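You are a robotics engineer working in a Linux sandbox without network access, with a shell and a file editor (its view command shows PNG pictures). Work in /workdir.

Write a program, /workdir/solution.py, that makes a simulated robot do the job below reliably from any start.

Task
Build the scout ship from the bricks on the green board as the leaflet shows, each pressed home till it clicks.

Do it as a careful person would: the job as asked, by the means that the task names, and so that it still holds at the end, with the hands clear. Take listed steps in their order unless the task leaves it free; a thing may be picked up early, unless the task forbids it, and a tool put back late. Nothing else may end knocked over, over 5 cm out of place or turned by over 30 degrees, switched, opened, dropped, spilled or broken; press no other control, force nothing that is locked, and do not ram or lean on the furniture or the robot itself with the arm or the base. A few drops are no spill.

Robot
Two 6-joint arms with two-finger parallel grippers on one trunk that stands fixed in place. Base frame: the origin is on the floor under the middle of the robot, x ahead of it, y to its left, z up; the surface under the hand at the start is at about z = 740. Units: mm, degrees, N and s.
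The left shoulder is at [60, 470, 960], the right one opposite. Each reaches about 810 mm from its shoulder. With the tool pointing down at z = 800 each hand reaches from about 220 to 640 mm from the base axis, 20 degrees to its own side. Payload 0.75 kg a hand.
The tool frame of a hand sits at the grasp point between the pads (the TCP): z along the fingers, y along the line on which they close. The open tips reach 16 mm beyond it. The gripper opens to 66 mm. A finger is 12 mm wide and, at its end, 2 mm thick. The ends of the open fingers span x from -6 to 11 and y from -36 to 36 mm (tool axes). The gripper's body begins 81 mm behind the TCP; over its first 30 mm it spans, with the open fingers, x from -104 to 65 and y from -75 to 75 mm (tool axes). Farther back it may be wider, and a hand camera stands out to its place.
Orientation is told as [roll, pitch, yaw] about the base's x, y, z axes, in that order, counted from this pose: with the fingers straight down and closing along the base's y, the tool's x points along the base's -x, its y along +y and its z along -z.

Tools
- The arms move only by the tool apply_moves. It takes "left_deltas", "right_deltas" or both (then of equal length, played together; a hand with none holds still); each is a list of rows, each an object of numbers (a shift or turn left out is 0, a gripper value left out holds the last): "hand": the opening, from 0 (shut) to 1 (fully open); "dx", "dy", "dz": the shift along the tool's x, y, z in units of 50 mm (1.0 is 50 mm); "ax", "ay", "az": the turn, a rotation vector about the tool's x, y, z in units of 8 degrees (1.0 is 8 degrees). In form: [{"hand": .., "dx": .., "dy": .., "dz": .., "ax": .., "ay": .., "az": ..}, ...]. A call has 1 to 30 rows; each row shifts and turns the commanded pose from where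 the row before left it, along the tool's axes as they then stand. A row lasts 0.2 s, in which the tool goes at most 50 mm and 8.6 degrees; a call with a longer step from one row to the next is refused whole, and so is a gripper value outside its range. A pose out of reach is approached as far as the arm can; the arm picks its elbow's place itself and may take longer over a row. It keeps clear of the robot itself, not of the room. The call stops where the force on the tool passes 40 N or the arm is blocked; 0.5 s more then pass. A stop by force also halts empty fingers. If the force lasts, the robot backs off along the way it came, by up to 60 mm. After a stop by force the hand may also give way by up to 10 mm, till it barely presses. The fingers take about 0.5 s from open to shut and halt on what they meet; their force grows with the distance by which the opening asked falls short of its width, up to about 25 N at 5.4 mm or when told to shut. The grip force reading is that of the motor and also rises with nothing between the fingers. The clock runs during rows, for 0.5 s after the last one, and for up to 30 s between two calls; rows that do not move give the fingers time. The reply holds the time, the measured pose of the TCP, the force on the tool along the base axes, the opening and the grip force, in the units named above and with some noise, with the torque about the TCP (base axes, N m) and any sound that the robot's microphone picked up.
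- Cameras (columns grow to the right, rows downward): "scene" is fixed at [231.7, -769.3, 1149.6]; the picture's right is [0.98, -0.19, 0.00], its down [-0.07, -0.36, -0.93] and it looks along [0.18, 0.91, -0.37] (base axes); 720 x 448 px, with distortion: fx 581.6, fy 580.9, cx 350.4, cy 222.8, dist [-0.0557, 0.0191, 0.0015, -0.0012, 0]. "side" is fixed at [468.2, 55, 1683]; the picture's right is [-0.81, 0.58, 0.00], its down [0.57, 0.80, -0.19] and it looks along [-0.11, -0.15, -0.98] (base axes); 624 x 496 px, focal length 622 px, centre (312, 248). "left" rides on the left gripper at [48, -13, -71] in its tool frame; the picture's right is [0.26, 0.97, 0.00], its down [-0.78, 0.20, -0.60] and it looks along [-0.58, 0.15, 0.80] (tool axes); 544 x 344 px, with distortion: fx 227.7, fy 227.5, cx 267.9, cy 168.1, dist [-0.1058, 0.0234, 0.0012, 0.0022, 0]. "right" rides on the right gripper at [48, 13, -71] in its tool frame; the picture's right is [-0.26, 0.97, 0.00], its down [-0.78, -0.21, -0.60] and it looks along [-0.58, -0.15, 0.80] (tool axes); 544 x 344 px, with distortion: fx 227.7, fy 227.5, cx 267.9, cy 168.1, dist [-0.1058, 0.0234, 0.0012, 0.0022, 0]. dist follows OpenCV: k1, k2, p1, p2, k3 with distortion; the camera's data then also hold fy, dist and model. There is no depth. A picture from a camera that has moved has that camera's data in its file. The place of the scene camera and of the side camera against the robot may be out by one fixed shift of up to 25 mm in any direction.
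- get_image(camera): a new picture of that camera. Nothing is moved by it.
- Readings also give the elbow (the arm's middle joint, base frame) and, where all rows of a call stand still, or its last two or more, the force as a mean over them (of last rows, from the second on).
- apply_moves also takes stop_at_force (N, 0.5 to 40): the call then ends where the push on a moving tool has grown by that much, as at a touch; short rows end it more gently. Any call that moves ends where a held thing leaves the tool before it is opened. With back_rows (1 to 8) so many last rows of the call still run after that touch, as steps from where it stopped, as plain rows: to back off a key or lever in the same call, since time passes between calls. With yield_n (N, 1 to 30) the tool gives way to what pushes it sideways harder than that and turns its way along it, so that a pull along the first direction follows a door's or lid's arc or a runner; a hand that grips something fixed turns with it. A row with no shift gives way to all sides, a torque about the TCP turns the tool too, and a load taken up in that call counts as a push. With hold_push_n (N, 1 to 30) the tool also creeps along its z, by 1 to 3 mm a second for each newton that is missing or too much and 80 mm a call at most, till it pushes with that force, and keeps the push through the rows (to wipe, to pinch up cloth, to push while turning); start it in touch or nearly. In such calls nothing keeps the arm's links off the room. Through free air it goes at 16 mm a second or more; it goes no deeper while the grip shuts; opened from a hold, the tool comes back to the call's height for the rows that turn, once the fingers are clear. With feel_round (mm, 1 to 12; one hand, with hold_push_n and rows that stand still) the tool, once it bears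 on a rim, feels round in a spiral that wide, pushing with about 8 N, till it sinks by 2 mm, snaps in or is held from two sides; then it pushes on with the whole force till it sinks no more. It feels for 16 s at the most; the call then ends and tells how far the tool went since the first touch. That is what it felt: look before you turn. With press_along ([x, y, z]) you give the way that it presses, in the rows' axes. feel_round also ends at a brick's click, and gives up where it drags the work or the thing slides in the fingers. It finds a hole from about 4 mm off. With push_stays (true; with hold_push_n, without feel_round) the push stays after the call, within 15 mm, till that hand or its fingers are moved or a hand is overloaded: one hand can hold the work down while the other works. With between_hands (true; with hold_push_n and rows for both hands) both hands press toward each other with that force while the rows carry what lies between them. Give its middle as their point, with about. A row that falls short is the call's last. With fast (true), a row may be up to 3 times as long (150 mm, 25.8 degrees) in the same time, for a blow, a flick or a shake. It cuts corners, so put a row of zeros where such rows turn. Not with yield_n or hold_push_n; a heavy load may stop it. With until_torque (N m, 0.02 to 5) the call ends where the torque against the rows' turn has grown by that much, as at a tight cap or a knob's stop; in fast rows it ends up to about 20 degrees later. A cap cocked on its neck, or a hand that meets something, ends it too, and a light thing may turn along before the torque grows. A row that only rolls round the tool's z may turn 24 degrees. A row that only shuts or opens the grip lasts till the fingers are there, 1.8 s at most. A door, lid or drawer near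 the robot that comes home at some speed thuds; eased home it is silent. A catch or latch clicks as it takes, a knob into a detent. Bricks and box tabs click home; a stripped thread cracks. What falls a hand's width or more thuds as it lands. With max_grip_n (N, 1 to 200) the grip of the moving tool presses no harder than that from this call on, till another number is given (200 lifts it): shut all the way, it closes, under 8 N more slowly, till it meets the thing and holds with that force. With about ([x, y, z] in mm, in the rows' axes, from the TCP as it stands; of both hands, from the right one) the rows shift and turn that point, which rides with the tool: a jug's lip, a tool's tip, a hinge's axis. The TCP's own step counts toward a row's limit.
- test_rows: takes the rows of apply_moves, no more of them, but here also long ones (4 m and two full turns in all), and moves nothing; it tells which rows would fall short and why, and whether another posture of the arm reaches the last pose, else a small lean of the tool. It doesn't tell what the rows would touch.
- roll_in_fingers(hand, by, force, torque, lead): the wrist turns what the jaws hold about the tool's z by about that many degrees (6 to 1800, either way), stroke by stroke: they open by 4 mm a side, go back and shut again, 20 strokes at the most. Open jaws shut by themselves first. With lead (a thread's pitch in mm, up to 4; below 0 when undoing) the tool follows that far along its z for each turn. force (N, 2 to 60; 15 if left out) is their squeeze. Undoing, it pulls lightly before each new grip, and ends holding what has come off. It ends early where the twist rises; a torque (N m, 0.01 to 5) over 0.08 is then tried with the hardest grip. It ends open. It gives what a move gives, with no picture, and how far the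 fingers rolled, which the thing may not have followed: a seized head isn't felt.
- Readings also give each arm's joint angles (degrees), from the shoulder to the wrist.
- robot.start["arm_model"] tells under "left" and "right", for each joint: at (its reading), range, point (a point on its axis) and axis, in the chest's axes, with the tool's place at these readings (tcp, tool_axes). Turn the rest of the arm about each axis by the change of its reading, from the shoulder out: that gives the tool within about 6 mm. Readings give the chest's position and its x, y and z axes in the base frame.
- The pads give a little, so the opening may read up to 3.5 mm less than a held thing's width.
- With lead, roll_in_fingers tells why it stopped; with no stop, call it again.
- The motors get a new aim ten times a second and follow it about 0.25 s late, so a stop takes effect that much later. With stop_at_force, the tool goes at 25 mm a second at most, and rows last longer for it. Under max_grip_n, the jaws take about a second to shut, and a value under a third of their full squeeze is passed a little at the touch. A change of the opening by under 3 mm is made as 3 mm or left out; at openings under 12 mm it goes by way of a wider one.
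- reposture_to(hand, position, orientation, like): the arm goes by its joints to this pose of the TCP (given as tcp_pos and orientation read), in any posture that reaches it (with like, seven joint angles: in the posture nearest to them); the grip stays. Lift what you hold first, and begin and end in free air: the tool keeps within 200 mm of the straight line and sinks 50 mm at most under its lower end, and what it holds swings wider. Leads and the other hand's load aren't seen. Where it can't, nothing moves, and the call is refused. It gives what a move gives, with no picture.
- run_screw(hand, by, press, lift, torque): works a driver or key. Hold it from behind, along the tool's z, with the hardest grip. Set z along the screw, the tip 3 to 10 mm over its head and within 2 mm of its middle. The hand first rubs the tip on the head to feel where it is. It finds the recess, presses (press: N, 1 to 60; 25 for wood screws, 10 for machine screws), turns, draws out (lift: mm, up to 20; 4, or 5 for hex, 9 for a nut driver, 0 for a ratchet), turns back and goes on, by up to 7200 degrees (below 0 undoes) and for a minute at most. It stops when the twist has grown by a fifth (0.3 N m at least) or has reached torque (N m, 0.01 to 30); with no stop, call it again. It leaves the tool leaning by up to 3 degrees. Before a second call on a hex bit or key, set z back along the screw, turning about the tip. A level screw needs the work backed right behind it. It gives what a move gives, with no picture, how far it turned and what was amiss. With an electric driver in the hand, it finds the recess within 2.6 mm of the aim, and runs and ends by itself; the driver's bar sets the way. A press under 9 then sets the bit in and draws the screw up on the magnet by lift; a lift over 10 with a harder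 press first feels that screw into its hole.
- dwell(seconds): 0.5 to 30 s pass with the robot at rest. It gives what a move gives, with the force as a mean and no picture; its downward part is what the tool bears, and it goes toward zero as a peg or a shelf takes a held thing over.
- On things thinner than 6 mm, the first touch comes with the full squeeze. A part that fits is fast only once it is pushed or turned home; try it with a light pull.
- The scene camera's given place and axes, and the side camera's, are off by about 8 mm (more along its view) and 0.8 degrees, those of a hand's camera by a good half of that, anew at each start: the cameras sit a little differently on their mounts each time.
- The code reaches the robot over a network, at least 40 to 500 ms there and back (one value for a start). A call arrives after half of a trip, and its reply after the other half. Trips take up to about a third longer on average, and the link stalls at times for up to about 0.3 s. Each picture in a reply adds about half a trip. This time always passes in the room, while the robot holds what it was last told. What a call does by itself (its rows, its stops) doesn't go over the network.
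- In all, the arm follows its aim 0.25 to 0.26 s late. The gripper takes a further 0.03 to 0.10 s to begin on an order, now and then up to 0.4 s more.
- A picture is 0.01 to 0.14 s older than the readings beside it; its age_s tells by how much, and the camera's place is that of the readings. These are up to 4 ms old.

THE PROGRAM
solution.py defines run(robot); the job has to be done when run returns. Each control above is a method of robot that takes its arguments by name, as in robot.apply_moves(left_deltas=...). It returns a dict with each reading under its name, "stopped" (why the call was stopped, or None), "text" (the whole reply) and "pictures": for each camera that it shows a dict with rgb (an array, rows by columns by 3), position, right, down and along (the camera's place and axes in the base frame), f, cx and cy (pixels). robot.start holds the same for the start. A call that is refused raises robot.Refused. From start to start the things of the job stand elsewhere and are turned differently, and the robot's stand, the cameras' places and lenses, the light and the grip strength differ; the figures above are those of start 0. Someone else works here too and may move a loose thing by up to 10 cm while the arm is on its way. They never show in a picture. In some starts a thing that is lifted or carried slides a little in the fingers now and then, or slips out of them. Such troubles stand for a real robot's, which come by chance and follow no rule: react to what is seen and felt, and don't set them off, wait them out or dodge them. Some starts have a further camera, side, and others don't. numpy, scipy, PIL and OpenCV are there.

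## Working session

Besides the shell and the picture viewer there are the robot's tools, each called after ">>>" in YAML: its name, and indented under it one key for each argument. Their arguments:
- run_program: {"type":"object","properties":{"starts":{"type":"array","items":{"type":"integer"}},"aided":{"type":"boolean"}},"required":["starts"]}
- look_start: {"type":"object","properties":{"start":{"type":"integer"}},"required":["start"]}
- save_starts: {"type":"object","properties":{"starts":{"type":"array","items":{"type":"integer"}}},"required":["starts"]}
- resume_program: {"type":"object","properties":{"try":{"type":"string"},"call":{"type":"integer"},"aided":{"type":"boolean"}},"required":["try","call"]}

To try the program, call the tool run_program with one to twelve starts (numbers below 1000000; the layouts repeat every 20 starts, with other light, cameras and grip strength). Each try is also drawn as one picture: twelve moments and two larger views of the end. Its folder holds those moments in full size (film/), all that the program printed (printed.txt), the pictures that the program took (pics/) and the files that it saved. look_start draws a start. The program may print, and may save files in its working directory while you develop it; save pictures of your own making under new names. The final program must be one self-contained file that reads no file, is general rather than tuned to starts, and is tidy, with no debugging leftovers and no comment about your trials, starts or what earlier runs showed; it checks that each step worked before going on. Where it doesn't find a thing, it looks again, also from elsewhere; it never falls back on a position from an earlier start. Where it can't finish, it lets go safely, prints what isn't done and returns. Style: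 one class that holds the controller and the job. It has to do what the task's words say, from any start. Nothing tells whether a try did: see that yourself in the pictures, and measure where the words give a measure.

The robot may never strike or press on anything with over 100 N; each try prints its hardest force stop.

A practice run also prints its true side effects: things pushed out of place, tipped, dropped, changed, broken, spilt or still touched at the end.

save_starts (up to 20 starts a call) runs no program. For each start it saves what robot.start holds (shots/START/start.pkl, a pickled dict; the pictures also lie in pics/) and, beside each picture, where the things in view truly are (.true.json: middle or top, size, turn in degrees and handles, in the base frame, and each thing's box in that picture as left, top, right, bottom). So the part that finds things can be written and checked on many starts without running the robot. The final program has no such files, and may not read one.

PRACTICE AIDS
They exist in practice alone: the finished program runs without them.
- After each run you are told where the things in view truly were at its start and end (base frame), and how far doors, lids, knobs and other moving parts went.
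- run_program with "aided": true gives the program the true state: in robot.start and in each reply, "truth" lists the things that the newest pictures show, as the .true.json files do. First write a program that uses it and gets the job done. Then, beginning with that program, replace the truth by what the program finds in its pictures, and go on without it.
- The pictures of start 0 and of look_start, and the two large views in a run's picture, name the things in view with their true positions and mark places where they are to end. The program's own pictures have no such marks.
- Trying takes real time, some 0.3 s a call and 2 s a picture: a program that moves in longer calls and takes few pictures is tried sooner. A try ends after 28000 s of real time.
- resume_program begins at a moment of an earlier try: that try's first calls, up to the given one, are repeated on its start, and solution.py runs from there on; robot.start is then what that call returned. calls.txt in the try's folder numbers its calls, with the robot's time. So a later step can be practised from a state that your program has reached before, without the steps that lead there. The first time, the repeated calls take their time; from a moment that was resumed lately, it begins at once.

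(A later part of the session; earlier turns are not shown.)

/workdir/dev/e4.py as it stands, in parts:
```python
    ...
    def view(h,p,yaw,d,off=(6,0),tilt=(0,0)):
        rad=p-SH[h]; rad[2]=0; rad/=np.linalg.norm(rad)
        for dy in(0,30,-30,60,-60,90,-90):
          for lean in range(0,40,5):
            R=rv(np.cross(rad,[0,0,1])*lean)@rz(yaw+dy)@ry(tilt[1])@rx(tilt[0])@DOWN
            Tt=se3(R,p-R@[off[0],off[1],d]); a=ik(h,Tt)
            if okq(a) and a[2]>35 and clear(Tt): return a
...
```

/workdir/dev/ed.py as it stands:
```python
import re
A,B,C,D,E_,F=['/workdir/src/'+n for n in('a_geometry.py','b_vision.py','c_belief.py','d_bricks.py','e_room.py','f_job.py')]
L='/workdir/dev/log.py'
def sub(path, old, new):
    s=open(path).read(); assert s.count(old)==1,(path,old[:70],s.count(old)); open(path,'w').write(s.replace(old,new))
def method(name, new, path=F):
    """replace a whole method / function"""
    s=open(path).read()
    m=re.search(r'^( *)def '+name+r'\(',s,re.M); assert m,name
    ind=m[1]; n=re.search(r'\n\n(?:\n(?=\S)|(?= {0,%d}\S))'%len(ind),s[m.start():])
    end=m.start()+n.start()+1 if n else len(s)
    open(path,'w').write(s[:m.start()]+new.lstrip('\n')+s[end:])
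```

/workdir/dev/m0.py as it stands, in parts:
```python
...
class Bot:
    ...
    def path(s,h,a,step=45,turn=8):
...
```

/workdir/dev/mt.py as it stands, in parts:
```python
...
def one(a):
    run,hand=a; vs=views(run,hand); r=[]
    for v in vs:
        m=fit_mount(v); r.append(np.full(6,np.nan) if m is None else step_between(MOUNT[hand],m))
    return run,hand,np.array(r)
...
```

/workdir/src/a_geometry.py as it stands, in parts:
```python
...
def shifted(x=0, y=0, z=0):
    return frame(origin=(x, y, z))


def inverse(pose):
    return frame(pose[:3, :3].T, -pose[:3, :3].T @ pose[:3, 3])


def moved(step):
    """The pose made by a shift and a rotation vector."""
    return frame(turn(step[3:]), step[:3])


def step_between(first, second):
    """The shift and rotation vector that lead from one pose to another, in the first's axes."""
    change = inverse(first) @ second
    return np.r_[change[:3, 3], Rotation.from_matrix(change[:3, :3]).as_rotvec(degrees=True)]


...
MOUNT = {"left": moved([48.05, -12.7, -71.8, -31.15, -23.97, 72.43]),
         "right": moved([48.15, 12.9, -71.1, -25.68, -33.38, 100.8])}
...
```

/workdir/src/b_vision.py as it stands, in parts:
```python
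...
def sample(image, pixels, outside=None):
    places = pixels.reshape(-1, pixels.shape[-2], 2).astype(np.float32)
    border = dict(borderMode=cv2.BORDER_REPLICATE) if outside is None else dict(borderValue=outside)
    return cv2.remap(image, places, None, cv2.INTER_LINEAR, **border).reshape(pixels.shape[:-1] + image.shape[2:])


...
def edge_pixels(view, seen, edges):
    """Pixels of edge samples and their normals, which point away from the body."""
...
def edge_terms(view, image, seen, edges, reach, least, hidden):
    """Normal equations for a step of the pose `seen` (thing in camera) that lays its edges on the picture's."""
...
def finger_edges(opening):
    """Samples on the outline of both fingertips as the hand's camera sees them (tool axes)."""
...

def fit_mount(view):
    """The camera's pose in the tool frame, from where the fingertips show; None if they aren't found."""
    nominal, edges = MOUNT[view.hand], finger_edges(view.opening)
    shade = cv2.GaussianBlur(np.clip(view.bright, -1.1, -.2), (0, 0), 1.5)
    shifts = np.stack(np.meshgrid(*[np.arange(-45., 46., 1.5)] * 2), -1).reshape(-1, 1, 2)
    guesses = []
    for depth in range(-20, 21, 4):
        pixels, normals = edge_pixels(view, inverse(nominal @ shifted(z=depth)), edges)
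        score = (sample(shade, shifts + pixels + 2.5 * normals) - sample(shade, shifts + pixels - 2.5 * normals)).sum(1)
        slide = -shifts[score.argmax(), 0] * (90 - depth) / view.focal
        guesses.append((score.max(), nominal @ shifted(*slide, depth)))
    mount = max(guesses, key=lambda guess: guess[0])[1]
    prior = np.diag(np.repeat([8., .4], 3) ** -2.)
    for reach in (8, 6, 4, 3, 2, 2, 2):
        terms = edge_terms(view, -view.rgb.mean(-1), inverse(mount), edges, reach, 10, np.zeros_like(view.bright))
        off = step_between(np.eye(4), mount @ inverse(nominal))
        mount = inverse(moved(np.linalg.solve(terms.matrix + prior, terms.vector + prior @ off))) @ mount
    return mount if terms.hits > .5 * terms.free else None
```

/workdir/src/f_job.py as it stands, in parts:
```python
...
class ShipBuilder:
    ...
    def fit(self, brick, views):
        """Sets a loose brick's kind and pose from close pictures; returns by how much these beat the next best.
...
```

```bash
cd /workdir && cat > /tmp/e3.py <<'E'
import sys; sys.path.insert(0,'dev')
from ed import *
method('fit_mount','''
def fit_mount(view):
    """The camera's pose in the tool frame, from where the fingertips show; None if they aren't found."""
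    nominal, edges = MOUNT[view.hand], finger_edges(view.opening)
    shade, darkness = cv2.GaussianBlur(np.clip(view.bright, -1.1, -.2), (0, 0), 1.5), -view.rgb.mean(-1)
    shifts = np.stack(np.meshgrid(*[np.arange(-45., 46., 1.5)] * 2), -1).reshape(-1, 1, 2)
    prior, fits = np.diag(np.repeat([8., .4], 3) ** -2.), []
    for depth in range(-20, 21, 4):
        pixels, normals = edge_pixels(view, inverse(nominal @ shifted(z=depth)), edges)
        score = (sample(shade, shifts + pixels + 2.5 * normals) - sample(shade, shifts + pixels - 2.5 * normals)).sum(1)
        mount = nominal @ shifted(*-shifts[score.argmax(), 0] * (90 - depth) / view.focal, depth)
        for reach in (8, 6, 4, 3, 2, 2, 2):
            terms = edge_terms(view, darkness, inverse(mount), edges, reach, 10, np.zeros_like(darkness))
            off = step_between(np.eye(4), mount @ inverse(nominal))
            mount = inverse(moved(np.linalg.solve(terms.matrix + prior, terms.vector + prior @ off))) @ mount
        fits.append((terms.hits / len(pixels), mount))
    share, mount = max(fits, key=lambda fit: fit[0])
    global SHARE; SHARE=share
    return mount if share > .5 else None
''',B)
E
python3 /tmp/e3.py && sed -i 's/m=fit_mount(v); r.append(np.full(6,np.nan) if m is None else step_between(MOUNT\[hand\],m))/m=fit_mount(v); import ov; r.append(np.r_[np.full(6,np.nan) if m is None else step_between(MOUNT[hand],m),ov.SHARE])/' dev/mt.py && echo "    print(np.percentile(np.concatenate([r[:,6] for *_,r in res]),[0,.5,1,2,5,10,50]))" >> dev/mt.py && time python3 dev/mt.py
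```

```text
053_start134 left [-3.49 -1.65 -5.47] [0.14 0.14 0.17 3.66]
888 1 [[0.03 0.02 0.02 0.01 0.02 0.01 0.  ]
 [0.12 0.07 0.08 0.04 0.05 0.03 0.04]]
[2.58 2.85 5.4  0.13 0.12 0.26 0.01]
[0.63 0.87 0.87 0.91 0.93 0.96 1.  ]
real	1m55.375s
user	3m38.542s
sys	0m4.672s
```

```bash
cd /workdir; wc -l src/*.py; grep -n "SHARE" -r src dev | head; sed -n '/^def fit_mount/,/^def [a-z_]*(.*/p' src/b_vision.py
```

```text
   122 src/a_geometry.py
   204 src/b_vision.py
   184 src/c_belief.py
   417 src/d_bricks.py
   160 src/e_room.py
  1087 src/f_job.py
  2174 total
src/b_vision.py:203:    global SHARE; SHARE=share
dev/mt.py:17:        m=fit_mount(v); import ov; r.append(np.r_[np.full(6,np.nan) if m is None else step_between(MOUNT[hand],m),ov.SHARE])
def fit_mount(view):
    """The camera's pose in the tool frame, from where the fingertips show; None if they aren't found."""
    nominal, edges = MOUNT[view.hand], finger_edges(view.opening)
    shade, darkness = cv2.GaussianBlur(np.clip(view.bright, -1.1, -.2), (0, 0), 1.5), -view.rgb.mean(-1)
    shifts = np.stack(np.meshgrid(*[np.arange(-45., 46., 1.5)] * 2), -1).reshape(-1, 1, 2)
    prior, fits = np.diag(np.repeat([8., .4], 3) ** -2.), []
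    for depth in range(-20, 21, 4):
        pixels, normals = edge_pixels(view, inverse(nominal @ shifted(z=depth)), edges)
        score = (sample(shade, shifts + pixels + 2.5 * normals) - sample(shade, shifts + pixels - 2.5 * normals)).sum(1)
        mount = nominal @ shifted(*-shifts[score.argmax(), 0] * (90 - depth) / view.focal, depth)
        for reach in (8, 6, 4, 3, 2, 2, 2):
            terms = edge_terms(view, darkness, inverse(mount), edges, reach, 10, np.zeros_like(darkness))
            off = step_between(np.eye(4), mount @ inverse(nominal))
            mount = inverse(moved(np.linalg.solve(terms.matrix + prior, terms.vector + prior @ off))) @ mount
        fits.append((terms.hits / len(pixels), mount))
    share, mount = max(fits, key=lambda fit: fit[0])
    global SHARE; SHARE=share
    return mount if share > .5 else None
```

```bash
cd /workdir; cat src/a_geometry.py
```

```text
"""Builds the scout ship from the loose bricks, guided by the two hand cameras.

Units are mm, degrees and N. A pose is a 4 x 4 matrix. A brick's frame lies in the
middle of its underside, with x along its length or the way its slope faces.
"""
from itertools import cycle, islice, product
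from types import SimpleNamespace as Record

import cv2
import numpy as np
from scipy.spatial.transform import Rotation

# ---------------------------------------------------------------- frames


def turn(vector):
    return cv2.Rodrigues(np.radians(np.array(vector, float)))[0]


def about_x(angle):
    return turn([angle, 0, 0])


def about_y(angle):
    return turn([0, angle, 0])


def about_z(angle):
    return turn([0, 0, angle])


def frame(rotation=np.eye(3), origin=(0, 0, 0)):
    pose = np.eye(4)
    pose[:3, :3], pose[:3, 3] = rotation, origin
    return pose


def shifted(x=0, y=0, z=0):
    return frame(origin=(x, y, z))


def inverse(pose):
    return frame(pose[:3, :3].T, -pose[:3, :3].T @ pose[:3, 3])


def moved(step):
    """The pose made by a shift and a rotation vector."""
    return frame(turn(step[3:]), step[:3])


def step_between(first, second):
    """The shift and rotation vector that lead from one pose to another, in the first's axes."""
    change = inverse(first) @ second
    return np.r_[change[:3, 3], Rotation.from_matrix(change[:3, :3]).as_rotvec(degrees=True)]


def carry(pose, points):
    return points @ pose[:3, :3].T + pose[:3, 3]


def unit(vectors):
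    return vectors / np.maximum(np.linalg.norm(vectors, axis=-1, keepdims=True), 1e-9)


def angle_between(first, second):
    return np.degrees(np.arccos(np.clip(unit(first) @ unit(second), -1, 1)))


def tilt_of(pose):
    return angle_between(pose[:3, 2], UP)


def box_distance(points, half):
    """Signed distance of points from a box centred on the origin."""
    beyond = np.abs(points[..., :len(half)]) - half
    return np.linalg.norm(np.maximum(beyond, 0), axis=-1) + np.minimum(beyond.max(-1), 0)


UP = np.array([0., 0., 1.])
DOWN = np.diag([-1., 1., -1.])

# ---------------------------------------------------------------- the arms

HANDS = ("left", "right")
SHOULDER = {"left": np.array([60., 470., 960.]), "right": np.array([60., -470., 960.])}
UPPER_ARM, UPPER_ARM_BEND, FOREARM, WRIST_TO_TCP = 305.82, 11.2, 300., 199.8
MOUNT = {"left": moved([48.05, -12.7, -71.8, -31.15, -23.97, 72.43]),
         "right": moved([48.15, 12.9, -71.1, -25.68, -33.38, 100.8])}
FULL_OPENING, TIP = 66., 16.


def forward(hand, joints):
    base, shoulder, elbow, twist, pitch, roll = joints
    swing = about_z(base)
    forearm = swing @ about_y(shoulder + elbow)
    wrist = UPPER_ARM * swing @ about_y(shoulder + UPPER_ARM_BEND)[:, 2] + FOREARM * forearm[:, 2]
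    tool = forearm @ about_z(twist) @ about_y(pitch) @ about_z(roll)
    return frame(tool, SHOULDER[hand] + wrist + WRIST_TO_TCP * tool[:, 2])


def backward(hand, pose):
    """The elbow-up joint angles that reach a pose, or None."""
    wrist = pose[:3, 3] - WRIST_TO_TCP * pose[:3, 2] - SHOULDER[hand]
    span = np.linalg.norm(wrist)
    if not 100 < span < UPPER_ARM + FOREARM:
        return None
    base = np.degrees(np.arctan2(wrist[1], wrist[0]))
    slant = angle_between(wrist, UP)
    squares = UPPER_ARM ** 2 - FOREARM ** 2
    upper = slant - np.degrees(np.arccos((span ** 2 + squares) / (2 * UPPER_ARM * span)))
    fore = slant + np.degrees(np.arccos((span ** 2 - squares) / (2 * FOREARM * span)))
    rest = (about_z(base) @ about_y(fore)).T @ pose[:3, :3]
    wrist_angles = np.degrees([np.arctan2(rest[1, 2], rest[0, 2]), np.arccos(np.clip(rest[2, 2], -1, 1)),
                               np.arctan2(rest[2, 1], -rest[2, 0])])
    return np.r_[base, upper - UPPER_ARM_BEND, fore - upper + UPPER_ARM_BEND, wrist_angles]


def finger_points(opening, side, heights):
    """Corners of one finger's cross-sections at these distances behind its tip (tool axes)."""
    return np.array([[x, side * (opening / 2 + y), TIP - h] for h in heights
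                     for x in (9.43 + .204 * h, -.31 - .36 * h) for y in (.1 * h, 2.2 + .422 * h)])
```

```bash
cd /workdir; cat src/b_vision.py
```

```text
# ---------------------------------------------------------------- pictures

MAT_COLOUR = np.array([.70, 1., .865])


def make_view(picture, hand, joints, opening):
    focal = np.array([picture["f"], picture.get("fy", picture["f"])], float)
    return Record(hand=hand, joints=joints, opening=opening, rgb=picture["rgb"].astype(np.float32), focal=focal,
                  centre=np.array([picture["cx"], picture["cy"]], float) - .5,
                  lens=np.array(picture.get("dist", np.zeros(5)), float))


def project(view, points):
    """Pixels of points given in the camera's axes."""
    depth = np.maximum(points[..., 2], 1.)
    x, y = points[..., 0] / depth, points[..., 1] / depth
    r = np.minimum(x * x + y * y, 4)
    k1, k2, p1, p2, k3 = view.lens
    gain = 1 + r * (k1 + r * (k2 + r * k3))
    bent = np.stack([x * gain + 2 * p1 * x * y + p2 * (r + 2 * x * x),
                     y * gain + 2 * p2 * x * y + p1 * (r + 2 * y * y)], -1)
    return bent * view.focal + view.centre


def sight_lines(view, pixels):
    """Unit directions, in the camera's axes, of pixels."""
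    flat = ((pixels - view.centre) / view.focal).reshape(-1, 1, 2)
    flat = cv2.undistortPoints(flat, np.eye(3), view.lens).reshape(pixels.shape)
    return unit(np.concatenate([flat, np.ones_like(flat[..., :1])], -1))


def sample(image, pixels, outside=None):
    places = pixels.reshape(-1, pixels.shape[-2], 2).astype(np.float32)
    border = dict(borderMode=cv2.BORDER_REPLICATE) if outside is None else dict(borderValue=outside)
    return cv2.remap(image, places, None, cv2.INTER_LINEAR, **border).reshape(pixels.shape[:-1] + image.shape[2:])


def mat_colour(rgb):
    """Colour of the greenest large patch of a picture, and the share of the picture that it covers."""
    smooth = cv2.blur(rgb, (5, 5))[::2, ::2].reshape(-1, 3)
    lit = smooth[smooth[:, 1] > 45]
    if len(lit) < 500:
        return MAT_COLOUR * 128, 0.
    green = np.log(lit + 5) @ [-.75, 1, -.25]
    patch = green > np.percentile(green, 96) - .1
    return np.median(lit[patch], 0), patch.sum() / len(smooth) * (np.median(green[patch]) > .08)


def washed_out(rgb):
    """Where a picture shows a wide stretch of overexposed table, which a white brick still outshines in blue."""
    clipped = (rgb[..., 1] > 246).astype(np.uint8)
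    wide = cv2.dilate(cv2.erode(clipped, np.ones((31, 31))), np.ones((61, 61)))
    dull = wide * clipped * (cv2.GaussianBlur(rgb[..., 2], (0, 0), .6) < 251)
    return cv2.morphologyEx(dull, cv2.MORPH_OPEN, np.ones((3, 3))).astype(np.float32)


def balance(view, mat):
    """Adds maps of redness, blueness, greenness, greyness and brightness, freed of the camera's colour cast."""
    level = np.log(cv2.GaussianBlur(view.rgb, (0, 0), .6) * (MAT_COLOUR / mat).astype(np.float32) + .05)
    view.red, view.blue = level[..., 0] - level[..., 1], level[..., 2] - level[..., 1]
    view.green = -.75 * view.red - .25 * view.blue
    view.grey = -np.maximum(view.green, view.red - view.blue - .05)
    view.bright = level.max(-1)
    view.glaring = (view.rgb[..., 0] > 245) & (view.rgb[..., 2] < 225)
    view.washed = washed_out(view.rgb)
    view.tones = 100 * np.log(cv2.GaussianBlur(view.rgb, (0, 0), .5) + 25)
    view.ridges = ridge_maps(view.tones, 5)
    on_mat = (np.abs(view.green - .27) < .06) & (np.abs(view.blue + .13) < .1)
    if on_mat.sum() > 2000:
        view.bright -= np.median(view.bright[on_mat])


def cover(mask, view, points, margin=2):
    """Paints the outline of a convex body (camera axes) into a mask."""
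    outline = cv2.convexHull(np.round(np.clip(project(view, points), -3000, 3000)).astype(np.int32))
    cv2.fillConvexPoly(mask, outline, 1)
    if margin:
        cv2.polylines(mask, [outline], True, 1, 2 * margin)


def paint_slab(mask, view, seen, half, value=1):
    """Paints a flat rectangle into a mask, as far as it lies in front of the camera."""
    pixels = np.stack(np.meshgrid(*[np.arange(0., size, 2) + .5 for size in mask.shape[::-1]]), -1)
    eye, lines = inverse(seen)[:3, 3], sight_lines(view, pixels) @ seen[:3, :3]
    inside = box_distance(eye + lines * eye[2] / np.maximum(-lines[..., 2:], 1e-6), half) < 0
    mask[cv2.resize(inside.astype(np.uint8), mask.shape[::-1]) > 0] = value


def finger_mask(view, mount):
    mask = np.zeros(view.rgb.shape[:2], np.float32)
    for side in (-1, 1):
        cover(mask, view, carry(inverse(mount), finger_points(view.opening, side, (0, 40, 80))))
        knuckle = np.array([[x, side * (view.opening / 2 + y), z]
                            for x, y, z in product((-30, 0, 22), (8, 38), (-32, -50, -75))])
        cover(mask, view, carry(inverse(mount), knuckle))
    return mask


def edge_pixels(view, seen, edges):
    """Pixels of edge samples and their normals, which point away from the body."""
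    pixels = project(view, carry(seen, edges.points))
    along = unit(project(view, carry(seen, edges.points + .2 * edges.along)) - pixels)
    normals = along[:, ::-1] * [1, -1]
    outward = project(view, carry(seen, edges.points + .2 * edges.outward)) - pixels
    return pixels, normals * np.where((outward * normals).sum(1) < 0, -1, 1)[:, None]


def strongest_step(image, pixels, normals, reach):
    """Offset and size of the best edge along each normal: a fall of a plain map, any change of a colour one."""
    offsets = np.arange(-reach - 1.5, reach + 1.51, .5)
    across = normals[:, None, None, ::-1] * [1, -1] * np.array([-1., 0., 1.])[:, None]
    profile = sample(image, pixels[:, None, None] + offsets[:, None, None] * normals[:, None, None] + across).mean(2)
    fall = profile[:, :-4] - profile[:, 4:]
    if fall.ndim == 3:
        fall = np.linalg.norm(fall, axis=-1)
    best, rows = fall[:, 1:-1].argmax(1) + 1, np.arange(len(fall))
    before, peak, after = fall[rows, best - 1], fall[rows, best], fall[rows, best + 1]
    fine = np.clip((before - after) / np.minimum(before - 2 * peak + after, -1e-6), -1, 1) / 4
    return offsets[best + 2] + fine, peak * (peak >= np.maximum(before, after))


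def edge_terms(view, image, seen, edges, reach, least, hidden):
    """Normal equations for a step of the pose `seen` (thing in camera) that lays its edges on the picture's."""
    pixels, normals = edge_pixels(view, seen, edges)
    offsets, strength = strongest_step(image, pixels, normals, reach)
    free = sample(hidden, np.stack([pixels, pixels + (offsets + 2)[:, None] * normals,
                                    pixels + (offsets - 2)[:, None] * normals]), 1).max(0) < .1
    free &= edges.weight > 0
    nudges = np.concatenate([np.broadcast_to(np.eye(3)[:, None], (3, len(pixels), 3)),
                             np.radians(np.cross(np.eye(3)[:, None], edges.points))])
    slopes = ((project(view, carry(seen, edges.points + .01 * nudges)) - pixels) * normals).sum(-1).T / .01
    found = free & (strength > least)
    weights = found * edges.weight / (1 + (offsets / (.4 * reach)) ** 2) ** 2
    return Record(matrix=slopes.T @ (slopes * weights[:, None]), vector=slopes.T @ (weights * offsets),
                  free=free.sum(), hits=(found & (np.abs(offsets) < 1)).sum())


def ridge_maps(image, half_strength):
    """For eight directions, how plainly the colour changes that way at each pixel, from 0 to 1."""
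    slopes = np.stack([cv2.Sobel(image, -1, 1, 0), cv2.Sobel(image, -1, 0, 1)], -1) / 8
    change = [np.linalg.norm(slopes @ about_z(22.5 * k)[:2, 0], axis=-1) for k in range(8)]
    return np.array([cv2.GaussianBlur(c / (c + half_strength), (0, 0), 1) for c in change], np.float32)


def ridge_slots(normals):
    return np.round(np.degrees(np.arctan2(normals[..., 1], normals[..., 0])) / 22.5).astype(int) % 8


def edge_support(view, seen, edges, shifts, hidden):
    """How well a picture bears out these edges when the pose `seen` is shifted by each of these (camera axes)."""
    pixels = project(view, carry(seen, edges.points) + shifts[:, None])
    height, width = hidden.shape
    stacked = np.clip(pixels, 0, [width - 1, height - 1])
    stacked[..., 1] += height * ridge_slots(edge_pixels(view, seen, edges)[1])
    support = (sample(view.ridges.reshape(-1, width), stacked) - .3) * (1 - sample(hidden, pixels, 1))
    return support @ edges.weight


def slab_edges(half, levels, eye, spacing, noise):
    """Samples on the outline of a flat rectangle; `levels` are its heights on the sides away from and toward `eye`."""
    points, along, outward = [], [], []
    for axis, side in product((0, 1), (-1, 1)):
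        normal, tangent = np.eye(3)[axis] * side, np.eye(3)[1 - axis]
        level = levels[int(eye @ normal > half[axis])]
        for t in np.arange(spacing, half[1 - axis], spacing):
            points += [normal * half[axis] + tangent * t * sign + UP * level for sign in (-1, 1)]
            along += [tangent] * 2
            outward += [normal] * 2
    return Record(points=np.array(points), along=np.array(along), outward=np.array(outward),
                  weight=np.full(len(points), noise ** -2))


def finger_edges(opening):
    """Samples on the outline of both fingertips as the hand's camera sees them (tool axes)."""
    points, along, outward = [], [], []
    for side in (-1, 1):
        corners = finger_points(opening, side, (0, 28))
        for first, last, count, away in ((0, 2, 7, [0, 0, 1]), (1, 5, 14, [1, side * .3, .4]),
                                         (2, 6, 14, [-1, -side * .3, .4])):
            span = corners[last] - corners[first]
            points += [corners[first] + span * t for t in np.linspace(.15, .85, count)]
            along += [unit(span)] * count
            outward += [away] * count
    return Record(points=np.array(points), along=np.array(along), outward=np.array(outward, float), weight=2.)


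def fit_mount(view):
    """The camera's pose in the tool frame, from where the fingertips show; None if they aren't found."""
    nominal, edges = MOUNT[view.hand], finger_edges(view.opening)
    shade, darkness = cv2.GaussianBlur(np.clip(view.bright, -1.1, -.2), (0, 0), 1.5), -view.rgb.mean(-1)
    shifts = np.stack(np.meshgrid(*[np.arange(-45., 46., 1.5)] * 2), -1).reshape(-1, 1, 2)
    prior, fits = np.diag(np.repeat([8., .4], 3) ** -2.), []
    for depth in range(-20, 21, 4):
        pixels, normals = edge_pixels(view, inverse(nominal @ shifted(z=depth)), edges)
        score = (sample(shade, shifts + pixels + 2.5 * normals) - sample(shade, shifts + pixels - 2.5 * normals)).sum(1)
        mount = nominal @ shifted(*-shifts[score.argmax(), 0] * (90 - depth) / view.focal, depth)
        for reach in (8, 6, 4, 3, 2, 2, 2):
            terms = edge_terms(view, darkness, inverse(mount), edges, reach, 10, np.zeros_like(darkness))
            off = step_between(np.eye(4), mount @ inverse(nominal))
            mount = inverse(moved(np.linalg.solve(terms.matrix + prior, terms.vector + prior @ off))) @ mount
        fits.append((terms.hits / len(pixels), mount))
    share, mount = max(fits, key=lambda fit: fit[0])
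    global SHARE; SHARE=share
    return mount if share > .5 else None
```

```bash
cd /workdir; cat src/d_bricks.py
```

```text
# ---------------------------------------------------------------- bricks

HEIGHT, LIP, WALL, STUD_RADIUS, STUD_HEIGHT = 9.6, 1.7, 1.4, 2.4, 1.7
MIDDLE = np.array([0, 0, HEIGHT / 2])
HOLLOW, STUD_TOP, STUD_SIDE = 8, 9, 10
KINDS = {"white": ("2x3", "2x4"), "yellow": ("2x2",), "purple": ("2x2",), "orange": ("slope",), "blue": ("slope",),
         "black": ("slope",), "red": ("slope",)}
COLOURLESS = ("white", "black")
IN_GLARE = {"red": "reddish", "orange": "reddish", "yellow": "yellowish", "blue": "bluish", "black": "sheen"}


def make_shape(length, sloped=False):
    """A brick two studs wide: its faces, samples on its edges, its studs and the turns that leave it alike."""
    half = np.array([4 * length - .1, 7.9])
    front = [(half[0], LIP), (0, HEIGHT)] if sloped else [(half[0], HEIGHT)]
    profile = np.array([(-half[0], 0), (half[0], 0), *front, (-half[0], HEIGHT)])
    count = len(profile)
    rings = [np.insert(profile, 1, side * half[1], axis=1) for side in (-1, 1)]
    sides = np.roll(rings[0], -1, 0) - rings[0]
    normals = np.vstack([unit(np.cross([0, 1, 0], sides)), [[0, -1, 0], [0, 1, 0]]])
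    lines = [(rings[0][i], rings[1][i], (i - 1) % count, i) for i in range(count)]
    lines += [(rings[k][i], rings[k][(i + 1) % count], i, count + k) for k in (0, 1) for i in range(count)]
    samples = []
    for first, last, *faces in lines:
        pieces = int(np.ceil(np.linalg.norm(last - first) / 2))
        samples += [(first + (last - first) * (i + .5) / pieces, (last - first) / pieces, faces) for i in range(pieces)]
    points, spans, faces = map(np.array, zip(*samples))
    studs = np.array([(x, y) for x in np.arange(4 - 4 * length, 0 if sloped else 4 * length, 8.) for y in (-4, 4)])
    spokes = np.array([about_z(angle)[:, 0] for angle in range(0, 360, 45)] * len(studs))
    rims = np.repeat(np.c_[studs, np.full(len(studs), HEIGHT + STUD_HEIGHT)], 8, 0) + STUD_RADIUS * spokes
    corners = np.vstack(rings)
    skin = np.array([(x, y, np.interp(x, *profile[:1:-1].T)) for x in np.arange(2 - 4 * length, 4 * length, 2)
                     for y in range(-6, 7, 2)])
    rests = [UP, np.array([0., 1., 0.]), np.array([1., 0., 0.])]
    rests += [np.array([0., -1., 0.]), about_y(-140)[:, 2], -UP] if sloped else [-UP]
    return Record(kind="slope" if sloped else f"2x{length}", half=half, sloped=sloped, normals=normals,
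                  offsets=(corners @ normals.T).max(0), corners=corners, points=points, spans=spans, faces=faces,
                  studs=studs, rims=rims, spokes=spokes, hull=np.vstack([corners, rims]), skin=skin, rests=rests,
                  radius=np.hypot(*half), tubes=np.array([(x, 0) for x in np.arange(8 - 4 * length, 4 * length, 8.)]),
                  alike=[0] if sloped else [0, 90, 180, 270] if length == 2 else [0, 180])


SHAPES = {shape.kind: shape for shape in (make_shape(2), make_shape(3), make_shape(4), make_shape(2, sloped=True))}


def colour_score(view, colour):
    """Above 0 where a pixel has this colour; it is sure from 1 on."""
    red, blue, bright = view.red, view.blue, view.bright
    margins = {
        "red": lambda: [(red - .45) / .1, (.25 - blue) / .1, (blue + .1 + .22 * red) / .07],
        "orange": lambda: [(red - .32 + .12 * blue) / .05, (-blue - .1 - .25 * red) / .07],
        "yellow": lambda: [(-blue - .6) / .1, (.32 - .12 * blue - red) / .05],
        "blue": lambda: [(blue - .15) / .1, (blue - red - .4) / .1, (-.03 - red) / .1],
        "purple": lambda: [(blue - .2) / .1, (red + .01) / .07],
        "white": lambda: [(view.table_warmth - .12 + .1 * view.on_mat - red + blue) / .06, (.15 - blue) / .05,
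                          (.14 - view.green) / .05, (.2 - red) / .05, np.where(view.glaring, (blue + .1) / .05, 1),
                          (bright - np.where(view.on_plate, view.plate_bright, -.7)) / .15, 1 - 2 * view.washed],
        "black": lambda: [(-.7 - bright) / .25, (.35 - np.abs(blue)) / .1, (.35 - red) / .1,
                          np.maximum((.2 - view.green) / .07, (-.95 - bright) / .2)],
        "reddish": lambda: [np.maximum(red - .36, red + blue - .06) / .06, (red - .12) / .05, (.2 - blue) / .1],
        "yellowish": lambda: [(-blue - np.where(view.on_mat, .3, .53)) / .07, (.6 - red) / .1],
        "bluish": lambda: [(blue - .08 - .12 * view.on_plate) / .07, (.1 - red) / .1],
        "sheen": lambda: [view.on_mat * 2 - 1, (.13 - view.green) / .05, (.35 - np.abs(blue)) / .1, (.4 - red) / .1,
                          (.15 - bright) / .1],
        "ground": lambda: [np.maximum(np.minimum((view.green - .17) / .05, (.02 - blue) / .07),
                                      np.min([(-blue - .14) / .05, (blue + .62) / .1, (.44 - red) / .07], 0))],
    }
    return np.clip(np.min(margins[colour](), 0), -1, 1)


def evidence(view, colour, hidden):
    """+1 where the picture shows this colour, -1 where it shows the ground, 0 where it can't tell."""
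    own = np.maximum(colour_score(view, colour), colour_score(view, IN_GLARE.get(colour, colour)))
    against = np.maximum(colour_score(view, "ground") * (.45 + .55 * view.on_mat if colour == "white" else 1), .15)
    return (np.where(own > -1, np.maximum(own, 0) + np.minimum(own, 0) * against, -against)
            * (1 - hidden)).astype(np.float32)


def cast(shape, eye, lines):
    """For sight lines from `eye` (brick frame): the face that each meets (-1: none) and where."""
    closing = lines @ shape.normals.T
    closing[np.abs(closing) < 1e-9] = 1e-9
    reach = (shape.offsets - shape.normals @ eye) / closing
    entering = np.where(closing < 0, reach, -np.inf)
    hit = entering.max(1) < np.where(closing > 0, reach, np.inf).min(1)
    return np.where(hit, entering.argmax(1), -1), eye + lines * np.maximum(entering.max(1), 0)[:, None]


def through_studs(shape, eye, lines, radius=STUD_RADIUS):
    """For sight lines: whether each passes through a stud, and whether it enters by the stud's top."""
    rise = np.where(np.abs(lines[:, 2:]) < 1e-6, 1e-6, lines[:, 2:])
    top, foot = ((eye + lines * (level - eye[2]) / rise)[:, None, :2] - shape.studs
                 for level in (HEIGHT + STUD_HEIGHT, HEIGHT))
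    span = foot - top
    share = np.clip(-(top * span).sum(-1) / np.maximum((span * span).sum(-1), 1e-9), 0, 1)
    return ((np.linalg.norm(top + share[..., None] * span, axis=-1) < radius).any(1),
            (np.linalg.norm(top, axis=-1) < radius).any(1) & (eye[2] > HEIGHT))


def brick_edges(shape, eye, creases):
    """Samples on a brick's outline as seen from `eye`, with or without the creases inside it."""
    facing = (shape.normals @ eye > shape.offsets)[shape.faces]
    outline = facing[:, 0] != facing[:, 1]
    keep = (facing.any(1) if creases else outline) & ~through_studs(shape, eye, unit(shape.points - eye))[0]
    lines = unit(shape.rims - eye)
    proud = (cast(shape, eye, lines)[0] < 0) & ~through_studs(shape, eye, lines, STUD_RADIUS - .1)[0] | \
        (cast(shape, eye, lines)[0] < 0) & (shape.spokes @ (MIDDLE - eye) * (eye[2] - HEIGHT) > 0)
    return Record(points=np.vstack([shape.points[keep], shape.rims[proud]]),
                  along=np.vstack([unit(shape.spans[keep]), np.cross(UP, shape.spokes[proud])]),
                  outward=np.vstack([shape.normals[shape.faces[keep]].sum(1), shape.spokes[proud] + UP]),
                  weight=np.r_[np.where(outline[keep], 1., .3), np.full(proud.sum(), .3)])


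def patches(shape, eye, lines):
    """For sight lines: a number for each evenly lit part of the brick that they meet, -1 where they miss it."""
    face, points = cast(shape, eye, lines)
    part = face.copy()
    hollow = (face == 0) & (box_distance(points, shape.half - WALL) < 0)
    tube = np.linalg.norm(points[:, None, :2] - shape.tubes, axis=-1).min(1)
    part[hollow & (np.abs(tube - 2.83) > .45)] = HOLLOW
    studded, on_top = through_studs(shape, eye, lines)
    studded &= (face < 0) | (eye[2] > HEIGHT)
    part[studded] = np.where(on_top[studded], STUD_TOP, STUD_SIDE)
    return part


def make_sighting(view, colour, centre, radius):
    """The part of a picture round a point of the table, made ready for fitting a brick of this colour."""
    point = carry(inverse(view.pose), centre)
    pixel, size = project(view, point), view.focal[0] * radius / max(point[2], 40)
    low = np.clip(pixel - size, 0, view.rgb.shape[1::-1]).astype(int)
    high = np.clip(pixel + size + 1, 0, view.rgb.shape[1::-1]).astype(int)
    pixels = np.stack(np.meshgrid(*map(np.arange, low, high)), -1).reshape(-1, 2)
    proof = evidence(view, colour, view.hidden)
    smooth = cv2.GaussianBlur(view.rgb, (0, 0), .5)
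    at = pixels[:, 1], pixels[:, 0]
    return Record(view=view, camera=view.pose, evidence=proof, smooth=smooth, pixels=pixels, votes=proof[at],
                  lines=sight_lines(view, pixels.astype(float)) if len(pixels) else np.zeros((0, 3)),
                  tones=np.log(smooth[at] + 25), free=view.hidden[at] < .5, middle=pixel,
                  scale=view.focal[0] / max(point[2], 40))


def blob_pixel(sighting):
    """The middle of the largest and most central patch of the wanted colour, or None."""
    mask = np.zeros(sighting.evidence.shape, np.uint8)
    mask[sighting.pixels[:, 1], sighting.pixels[:, 0]] = sighting.votes > .3
    _, _, stats, middles = cv2.connectedComponentsWithStats(cv2.morphologyEx(mask, cv2.MORPH_OPEN, np.ones((3, 3))))
    areas = stats[1:, cv2.CC_STAT_AREA] / sighting.scale ** 2
    if not (areas > 40).any():
        return None
    away = np.linalg.norm(middles[1:] - sighting.middle, axis=1) / sighting.scale
    return middles[1 + np.argmax(areas * (areas > 40) / (100 + away ** 2))]


def attitudes(shape, flat):
    """Rotations that cover the ways a brick can rest on level ground, or else all the ways it can lean."""
    if flat:
        ups = shape.rests
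    else:
        rings = ((18, 8), (36, 12), (54, 16), (72, 16), (108, 16), (126, 16), (144, 12), (162, 8))
        ups = [about_z(360 * i / count) @ about_y(tilt)[:, 2] for tilt, count in rings
               for i in range(count // len(shape.alike))]
    leans = [Rotation.align_vectors(UP, up)[0].as_matrix() for up in ups]
    return np.array([about_z(heading) @ lean for lean in leans for heading in range(0, 360, 10 if flat else 15)])


def rough_poses(shape, sightings, centre, turns, count):
    """The likeliest unlike poses, out of these rotations, of a brick whose middle lies near `centre`."""
    score, pad = np.zeros(len(turns)), 110
    for sighting in sightings:
        view, to_camera = sighting.view, inverse(sighting.camera)
        middle = carry(to_camera, centre)
        flatten = (project(view, middle + to_camera[:3, :3].T) - project(view, middle)).T @ turns
        pixels, steps = (np.einsum("hij,kj->hki", flatten, v) for v in (shape.points - MIDDLE, shape.spans))
        facing = ((sighting.camera[:3, 3] - centre) @ turns @ shape.normals.T > shape.offsets - shape.normals @ MIDDLE)
        facing = facing[:, shape.faces]
        outline = facing[..., 0] != facing[..., 1]
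        normals = steps[..., ::-1] * [1, -1]
        normals *= np.sign((normals * pixels).sum(-1, keepdims=True))
        area = normals[..., 0] * outline
        swept = (normals * pixels).sum(-1, keepdims=True) * outline[..., None]
        pixels = pixels - (pixels * swept).sum(1, keepdims=True) / swept.sum(1, keepdims=True) / 1.5
        blob = blob_pixel(sighting)
        origin, size = tuple(map(float, project(view, middle) if blob is None else blob)), (2 * pad + 1,) * 2
        summed = cv2.getRectSubPix(sighting.evidence, size, origin).cumsum(1)
        summed -= summed[:, [pad]]
        ridges, slot = ridge_maps(cv2.getRectSubPix(sighting.smooth, size, origin), 6), ridge_slots(normals)
        length = np.linalg.norm(steps, axis=-1) * np.where(outline, 1, .5) * facing.any(-1)
        x, y = np.moveaxis(np.clip(np.round(pixels).astype(int), 12 - pad, pad - 12) + pad, -1, 0)
        slides = np.round(np.array([-1.6, -.8, 0, .8, 1.6]) * sighting.scale).astype(int)
        score += np.max([(summed[y + j, x + i] * area + 3 * (ridges[slot, y + j, x + i] - .3) * length).sum(1)
                         for i, j in product(slides, slides)], 0) / sighting.scale ** 2
    poses = []
    for best in np.argsort(-score):
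        pose = frame(turns[best], centre - turns[best] @ MIDDLE)
        if all(turn_between(shape, pose, other) > 28 for other in poses):
            poses.append(pose)
        if len(poses) == count:
            break
    return poses


def turn_between(shape, first, second):
    traces = [np.trace((first[:3, :3] @ about_z(angle)).T @ second[:3, :3]) for angle in shape.alike]
    return np.degrees(np.arccos(np.clip((max(traces) - 1) / 2, -1, 1)))


def brick_terms(shape, sighting, seen, reach):
    """Edge terms of a brick: from afar by its colour's outline, from near by all its edges."""
    close = reach <= 2
    edges = brick_edges(shape, inverse(seen)[:3, 3], close)
    image, least = (sighting.smooth, 9) if close else (sighting.evidence, .3)
    return edge_terms(sighting.view, image, seen, edges, reach, least, sighting.view.hidden)


def refine(shape, sightings, pose, prior=None, reaches=(7, 5, 4, 3, 2, 2, 1.5)):
    """The brick's pose that best fits the pictures, each trusted to a fraction of a mm and the last most.

    A prior is a pose and a matrix that weighs the step to it.
    """
    for reach in reaches:
        matrix, vector = np.diag(np.repeat([3., 12.], 3) ** -2.), np.zeros(6)
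        for sighting in sightings:
            terms = brick_terms(shape, sighting, inverse(sighting.camera) @ pose, reach)
            doubt = np.diag(np.repeat([.05 if sighting is sightings[-1] else .3, .2], 3) ** 2)
            soften = np.linalg.inv(np.eye(6) + terms.matrix @ doubt)
            matrix, vector = matrix + soften @ terms.matrix, vector + soften @ terms.vector
        if prior is not None:
            matrix, vector = matrix + prior[1], vector + prior[1] @ step_between(pose, prior[0])
        pose = pose @ moved(np.linalg.solve(matrix, vector))
    return pose


def likeness(shape, sighting, seen):
    """How well a brick at this pose explains a picture, in square mm of its outline."""
    eye = inverse(seen)[:3, 3]
    part = patches(shape, eye, sighting.lines @ seen[:3, :3])
    score, typical = np.where(part == HOLLOW, np.maximum(sighting.votes, .5), sighting.votes)[part >= 0].sum(), {}
    for number in np.unique(part[(part >= 0) & sighting.free]):
        tones = sighting.tones[(part == number) & sighting.free]
        typical[number] = np.median(tones, 0)
        uneven = np.square(tones - typical[number]).mean(1)
        score -= .7 * (uneven / (uneven + (.25 if number in (HOLLOW, STUD_SIDE) else .1) ** 2)).sum()
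        score -= .15 * len(tones) * (number in (HOLLOW, STUD_SIDE))
    if HOLLOW in typical and 0 in typical:
        score += (part == HOLLOW).sum() * np.clip((typical[0].max() - typical[HOLLOW].max() - .25) / .3, -.8, .2)
    edges = brick_edges(shape, eye, True)
    pixels, normals = edge_pixels(sighting.view, seen, edges)
    offsets, strength = strongest_step(sighting.smooth, pixels, normals, 1.5)
    support = strength / (strength + 12) * np.exp(-offsets ** 2) - .3
    support *= edges.weight * (sample(sighting.view.hidden, pixels[None], 1)[0] < .5)
    return score / sighting.scale ** 2 + 3 * support.sum()


def colour_areas(fit, sightings):
    """How much of each colour the pictures show within a fitted brick's outline."""
    areas = dict.fromkeys(KINDS, 0)
    for sighting in sightings:
        seen = inverse(sighting.camera) @ fit.pose
        face = cast(fit.shape, inverse(seen)[:3, 3], sighting.lines @ seen[:3, :3])[0]
        columns, rows = sighting.pixels[(face >= 0) & sighting.free].T
        for colour in KINDS:
            areas[colour] += (colour_score(sighting.view, colour)[rows, columns] > .3).sum()
    return areas


def resting(shape, pose, level):
    """The pose lowered onto level ground, with a weight that leaves it free only to slide and turn there."""
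    pose = shifted(z=level - carry(pose, shape.hull)[:, 2].min()) @ pose
    up = np.outer(pose[2, :3], pose[2, :3])
    weight = np.zeros((6, 6))
    weight[:3, :3], weight[3:, 3:] = up / .4 ** 2, (np.eye(3) - up) / .3 ** 2
    return pose, weight


def fit_brick(shape, sightings, centre, levels, may_lean):
    """Poses that a brick near `centre` may have, flat on one of the levels or leaning, with their scores."""
    def starts(flat, count):
        poses = rough_poses(shape, sightings, centre, attitudes(shape, flat), count)
        return poses if shape.sloped else poses + [pose @ frame(about_x(180), 2 * MIDDLE) for pose in poses]

    def rated(pose, cost, flat):
        score = np.mean([likeness(shape, sighting, inverse(sighting.camera) @ pose) for sighting in sightings])
        return Record(shape=shape, pose=pose, score=score - cost, flat=flat)

    fits = []
    for pose, level in product(starts(True, 8), levels):
        prior = resting(shape, pose, level)
        fits.append(rated(refine(shape, sightings, prior[0], prior), 0, True))
    for pose in starts(False, 8 if may_lean else 3):
        pose = refine(shape, sightings, pose)
        sunk = max(min(levels) - 1.5 - carry(pose, shape.hull)[:, 2].min(), 0)
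        if min(angle_between(pose[2, :3], about_z(angle) @ up) for up in shape.rests for angle in shape.alike) > 6:
            fits.append(rated(pose, (8 if may_lean else 30) + 6 * sunk, False))
    return fits


def crossing(sightings, level):
    """The point that the colour blobs of the pictures show, near this height; None if there is no blob."""
    matrix, vector, count = np.diag([1e-6, 1e-6, .02]), np.array([0, 0, .02 * level]), 0
    for sighting in sightings:
        pixel = blob_pixel(sighting)
        if pixel is not None:
            line = sighting.camera[:3, :3] @ sight_lines(sighting.view, pixel)
            across = np.eye(3) - np.outer(line, line)
            matrix, vector, count = matrix + across, vector + across @ sighting.camera[:3, 3], count + 1
    return np.linalg.solve(matrix, vector) if count else None


def colour_blobs(view, colour):
    """Points just above the board where a picture shows a crisp, brick-sized patch of this colour."""
    mask, square = ((colour_score(view, colour) > .3) & (view.hidden < .5)).astype(np.uint8), np.ones((3, 3))
    count, labels, stats, middles = cv2.connectedComponentsWithStats(cv2.morphologyEx(mask, cv2.MORPH_OPEN, square))
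    centres = []
    for number in range(1, count):
        *_, width, height, area = stats[number]
        line = sight_lines(view, middles[number])
        sight = view.pose[:3, :3] @ line
        distance = (BOARD_TOP + 4 - view.pose[2, 3]) / min(sight[2], -.35)
        size = area * (distance * line[2] / view.focal[0]) ** 2 * line[2]
        least, most = (110, 950) if colour == "white" else (70, 520)
        if sight[2] < -.35 and least < size < most and max(width, height) ** 2 < 5 * area:
            border = cv2.morphologyEx((labels == number).astype(np.uint8), cv2.MORPH_GRADIENT, square) > view.hidden
            if colour not in COLOURLESS or np.median(view.ridges[:, border].max(0)) > .55:
                centres.append(view.pose[:3, 3] + distance * sight)
    return centres


def in_plain_view(view, point, within):
    """Whether a brick at this point would show whole in a picture, and near enough."""
    points = carry(inverse(view.pose), point + 12 * np.vstack([np.eye(3), -np.eye(3), np.zeros(3)]))
    return (points[:, 2].min() > .6 * np.linalg.norm(points[-1]) and np.linalg.norm(points[-1]) < within
            and sample(view.hidden, project(view, points)[None], 1).max() < .1)


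def squared(pose, closing):
    """A brick's pose in the tool frame once the fingers have centred it and lined up this axis of it."""
    axes = Rotation.align_vectors([0, 1, 0], pose[:3, :3] @ closing)[0].as_matrix() @ pose[:3, :3]
    return frame(axes, carry(pose, MIDDLE) * [1, 0, 1] - axes @ MIDDLE)


def unblocked(points, eye, parts):
    """Whether each point can be seen from `eye` past these parts of the ship."""
    free = np.ones(len(points), bool)
    for part in parts:
        near, far = carry(inverse(part.seat), eye), carry(inverse(part.seat), points)
        face, entry = cast(Record(normals=part.shape.normals, offsets=part.shape.offsets - .2), near, unit(far - near))
        free &= (face < 0) | (np.linalg.norm(entry - near, axis=1) > np.linalg.norm(far - near, axis=1))
    return free


def joined(*pieces):
    return Record(**{name: np.concatenate([vars(piece)[name] for piece in pieces]) for name in vars(pieces[0])})


def ship_edges(parts, eye):
    """Samples on the edges of the ship (plate frame); those that can't be seen from `eye` have no weight."""
    pieces = []
    for part in parts:
        edges, axes = brick_edges(part.shape, carry(inverse(part.seat), eye), True), part.seat[:3, :3]
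        points = carry(part.seat, edges.points)
        pieces.append(Record(points=points, along=edges.along @ axes.T, outward=edges.outward @ axes.T,
                             weight=.5 * edges.weight * unblocked(points, eye, parts)))
    return joined(*pieces)


def stud_arcs(shape, eye):
    """Samples on the sides that the studs turn toward `eye`."""
    spokes = np.array([about_z(angle) @ unit(eye * [1, 1, 0]) for angle in (-40, 0, 40)] * len(shape.studs))
    centres = np.repeat(np.c_[shape.studs, np.full(len(shape.studs), HEIGHT + STUD_HEIGHT / 2)], 3, 0)
    return Record(points=centres + STUD_RADIUS * spokes, along=np.cross(UP, spokes), outward=spokes,
                  weight=np.full(len(spokes), 1.5 * (eye[2] > HEIGHT)))


def fit_held(shape, view, mount, pose):
    """The pose in the tool frame of a brick between the fingers; it is expected at `pose`, but may have slid."""
    middle, to_camera, spread = carry(pose, MIDDLE), inverse(mount), np.array([1., 1., 1.])

    def slid(x, z, pitch):
        return frame(about_y(pitch), middle + [x, 0, z]) @ shifted(*-middle) @ pose

    def edges_at(place):
        edges = brick_edges(shape, carry(inverse(place), mount[:3, 3]), True)
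        edges.weight = np.where(np.abs(edges.along @ place[1, :3]) > .9, 2., .5)
        return edges

    slides = np.array(list(product(np.arange(-8, 8.1, .5), [0], np.arange(-3, 7.1, 1))))
    options = []
    for pitch in range(-42, 43, 6):
        place = slid(0, 0, pitch)
        edges = joined(edges_at(place), stud_arcs(shape, carry(inverse(place), mount[:3, 3])))
        score = (edge_support(view, to_camera @ place, edges, slides @ mount[:3, :3], view.fingers)
                 - np.log1p(np.square(slides).sum(1)) - 2 * np.log1p((pitch / 2) ** 2))
        options.append((score.max(), *slides[score.argmax(), ::2], pitch))
    score, *slide = max(options)
    state = np.array(slide, float)
    expected = state * (np.abs(state) > 1.6)
    for reach in (2, 2, 1.5, 1.5):
        place = slid(*state)
        terms = edge_terms(view, view.tones, to_camera @ place, edges_at(place), reach, 8, view.fingers)
        lever = np.array([step_between(place, slid(*state + .01 * step)) for step in np.eye(3)]).T / .01
        state += np.linalg.solve(lever.T @ terms.matrix @ lever + np.diag(spread ** -2),
                                 lever.T @ terms.vector + (expected - state) / spread ** 2)
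    return slid(*state), score


def seat_offset(view, plate, part, ship):
    """By how much a picture shows a brick to lie beside its seat on a ship of these parts (seat axes)."""
    seat = part.seat @ shifted(z=STUD_HEIGHT / 2)
    seen, eye = inverse(view.pose) @ plate @ seat, carry(inverse(plate), view.pose[:3, 3])
    edges = brick_edges(part.shape, inverse(seen)[:3, 3], True)
    edges.weight *= unblocked(carry(seat, edges.points), eye, ship)
    shifts = ground_grid((8.4 * part.backed, 0), (10, 10), .4, 0.).reshape(-1, 3)
    skin = project(view, carry(seen, part.shape.skin + shifts[:, None]))
    score = (edge_support(view, seen, edges, shifts @ seen[:3, :3].T, view.handful)
             + .3 * sample(evidence(view, part.colour, view.handful), skin).sum(1) - np.log1p(np.square(shifts).sum(1)))
    return shifts[score.argmax()]
```

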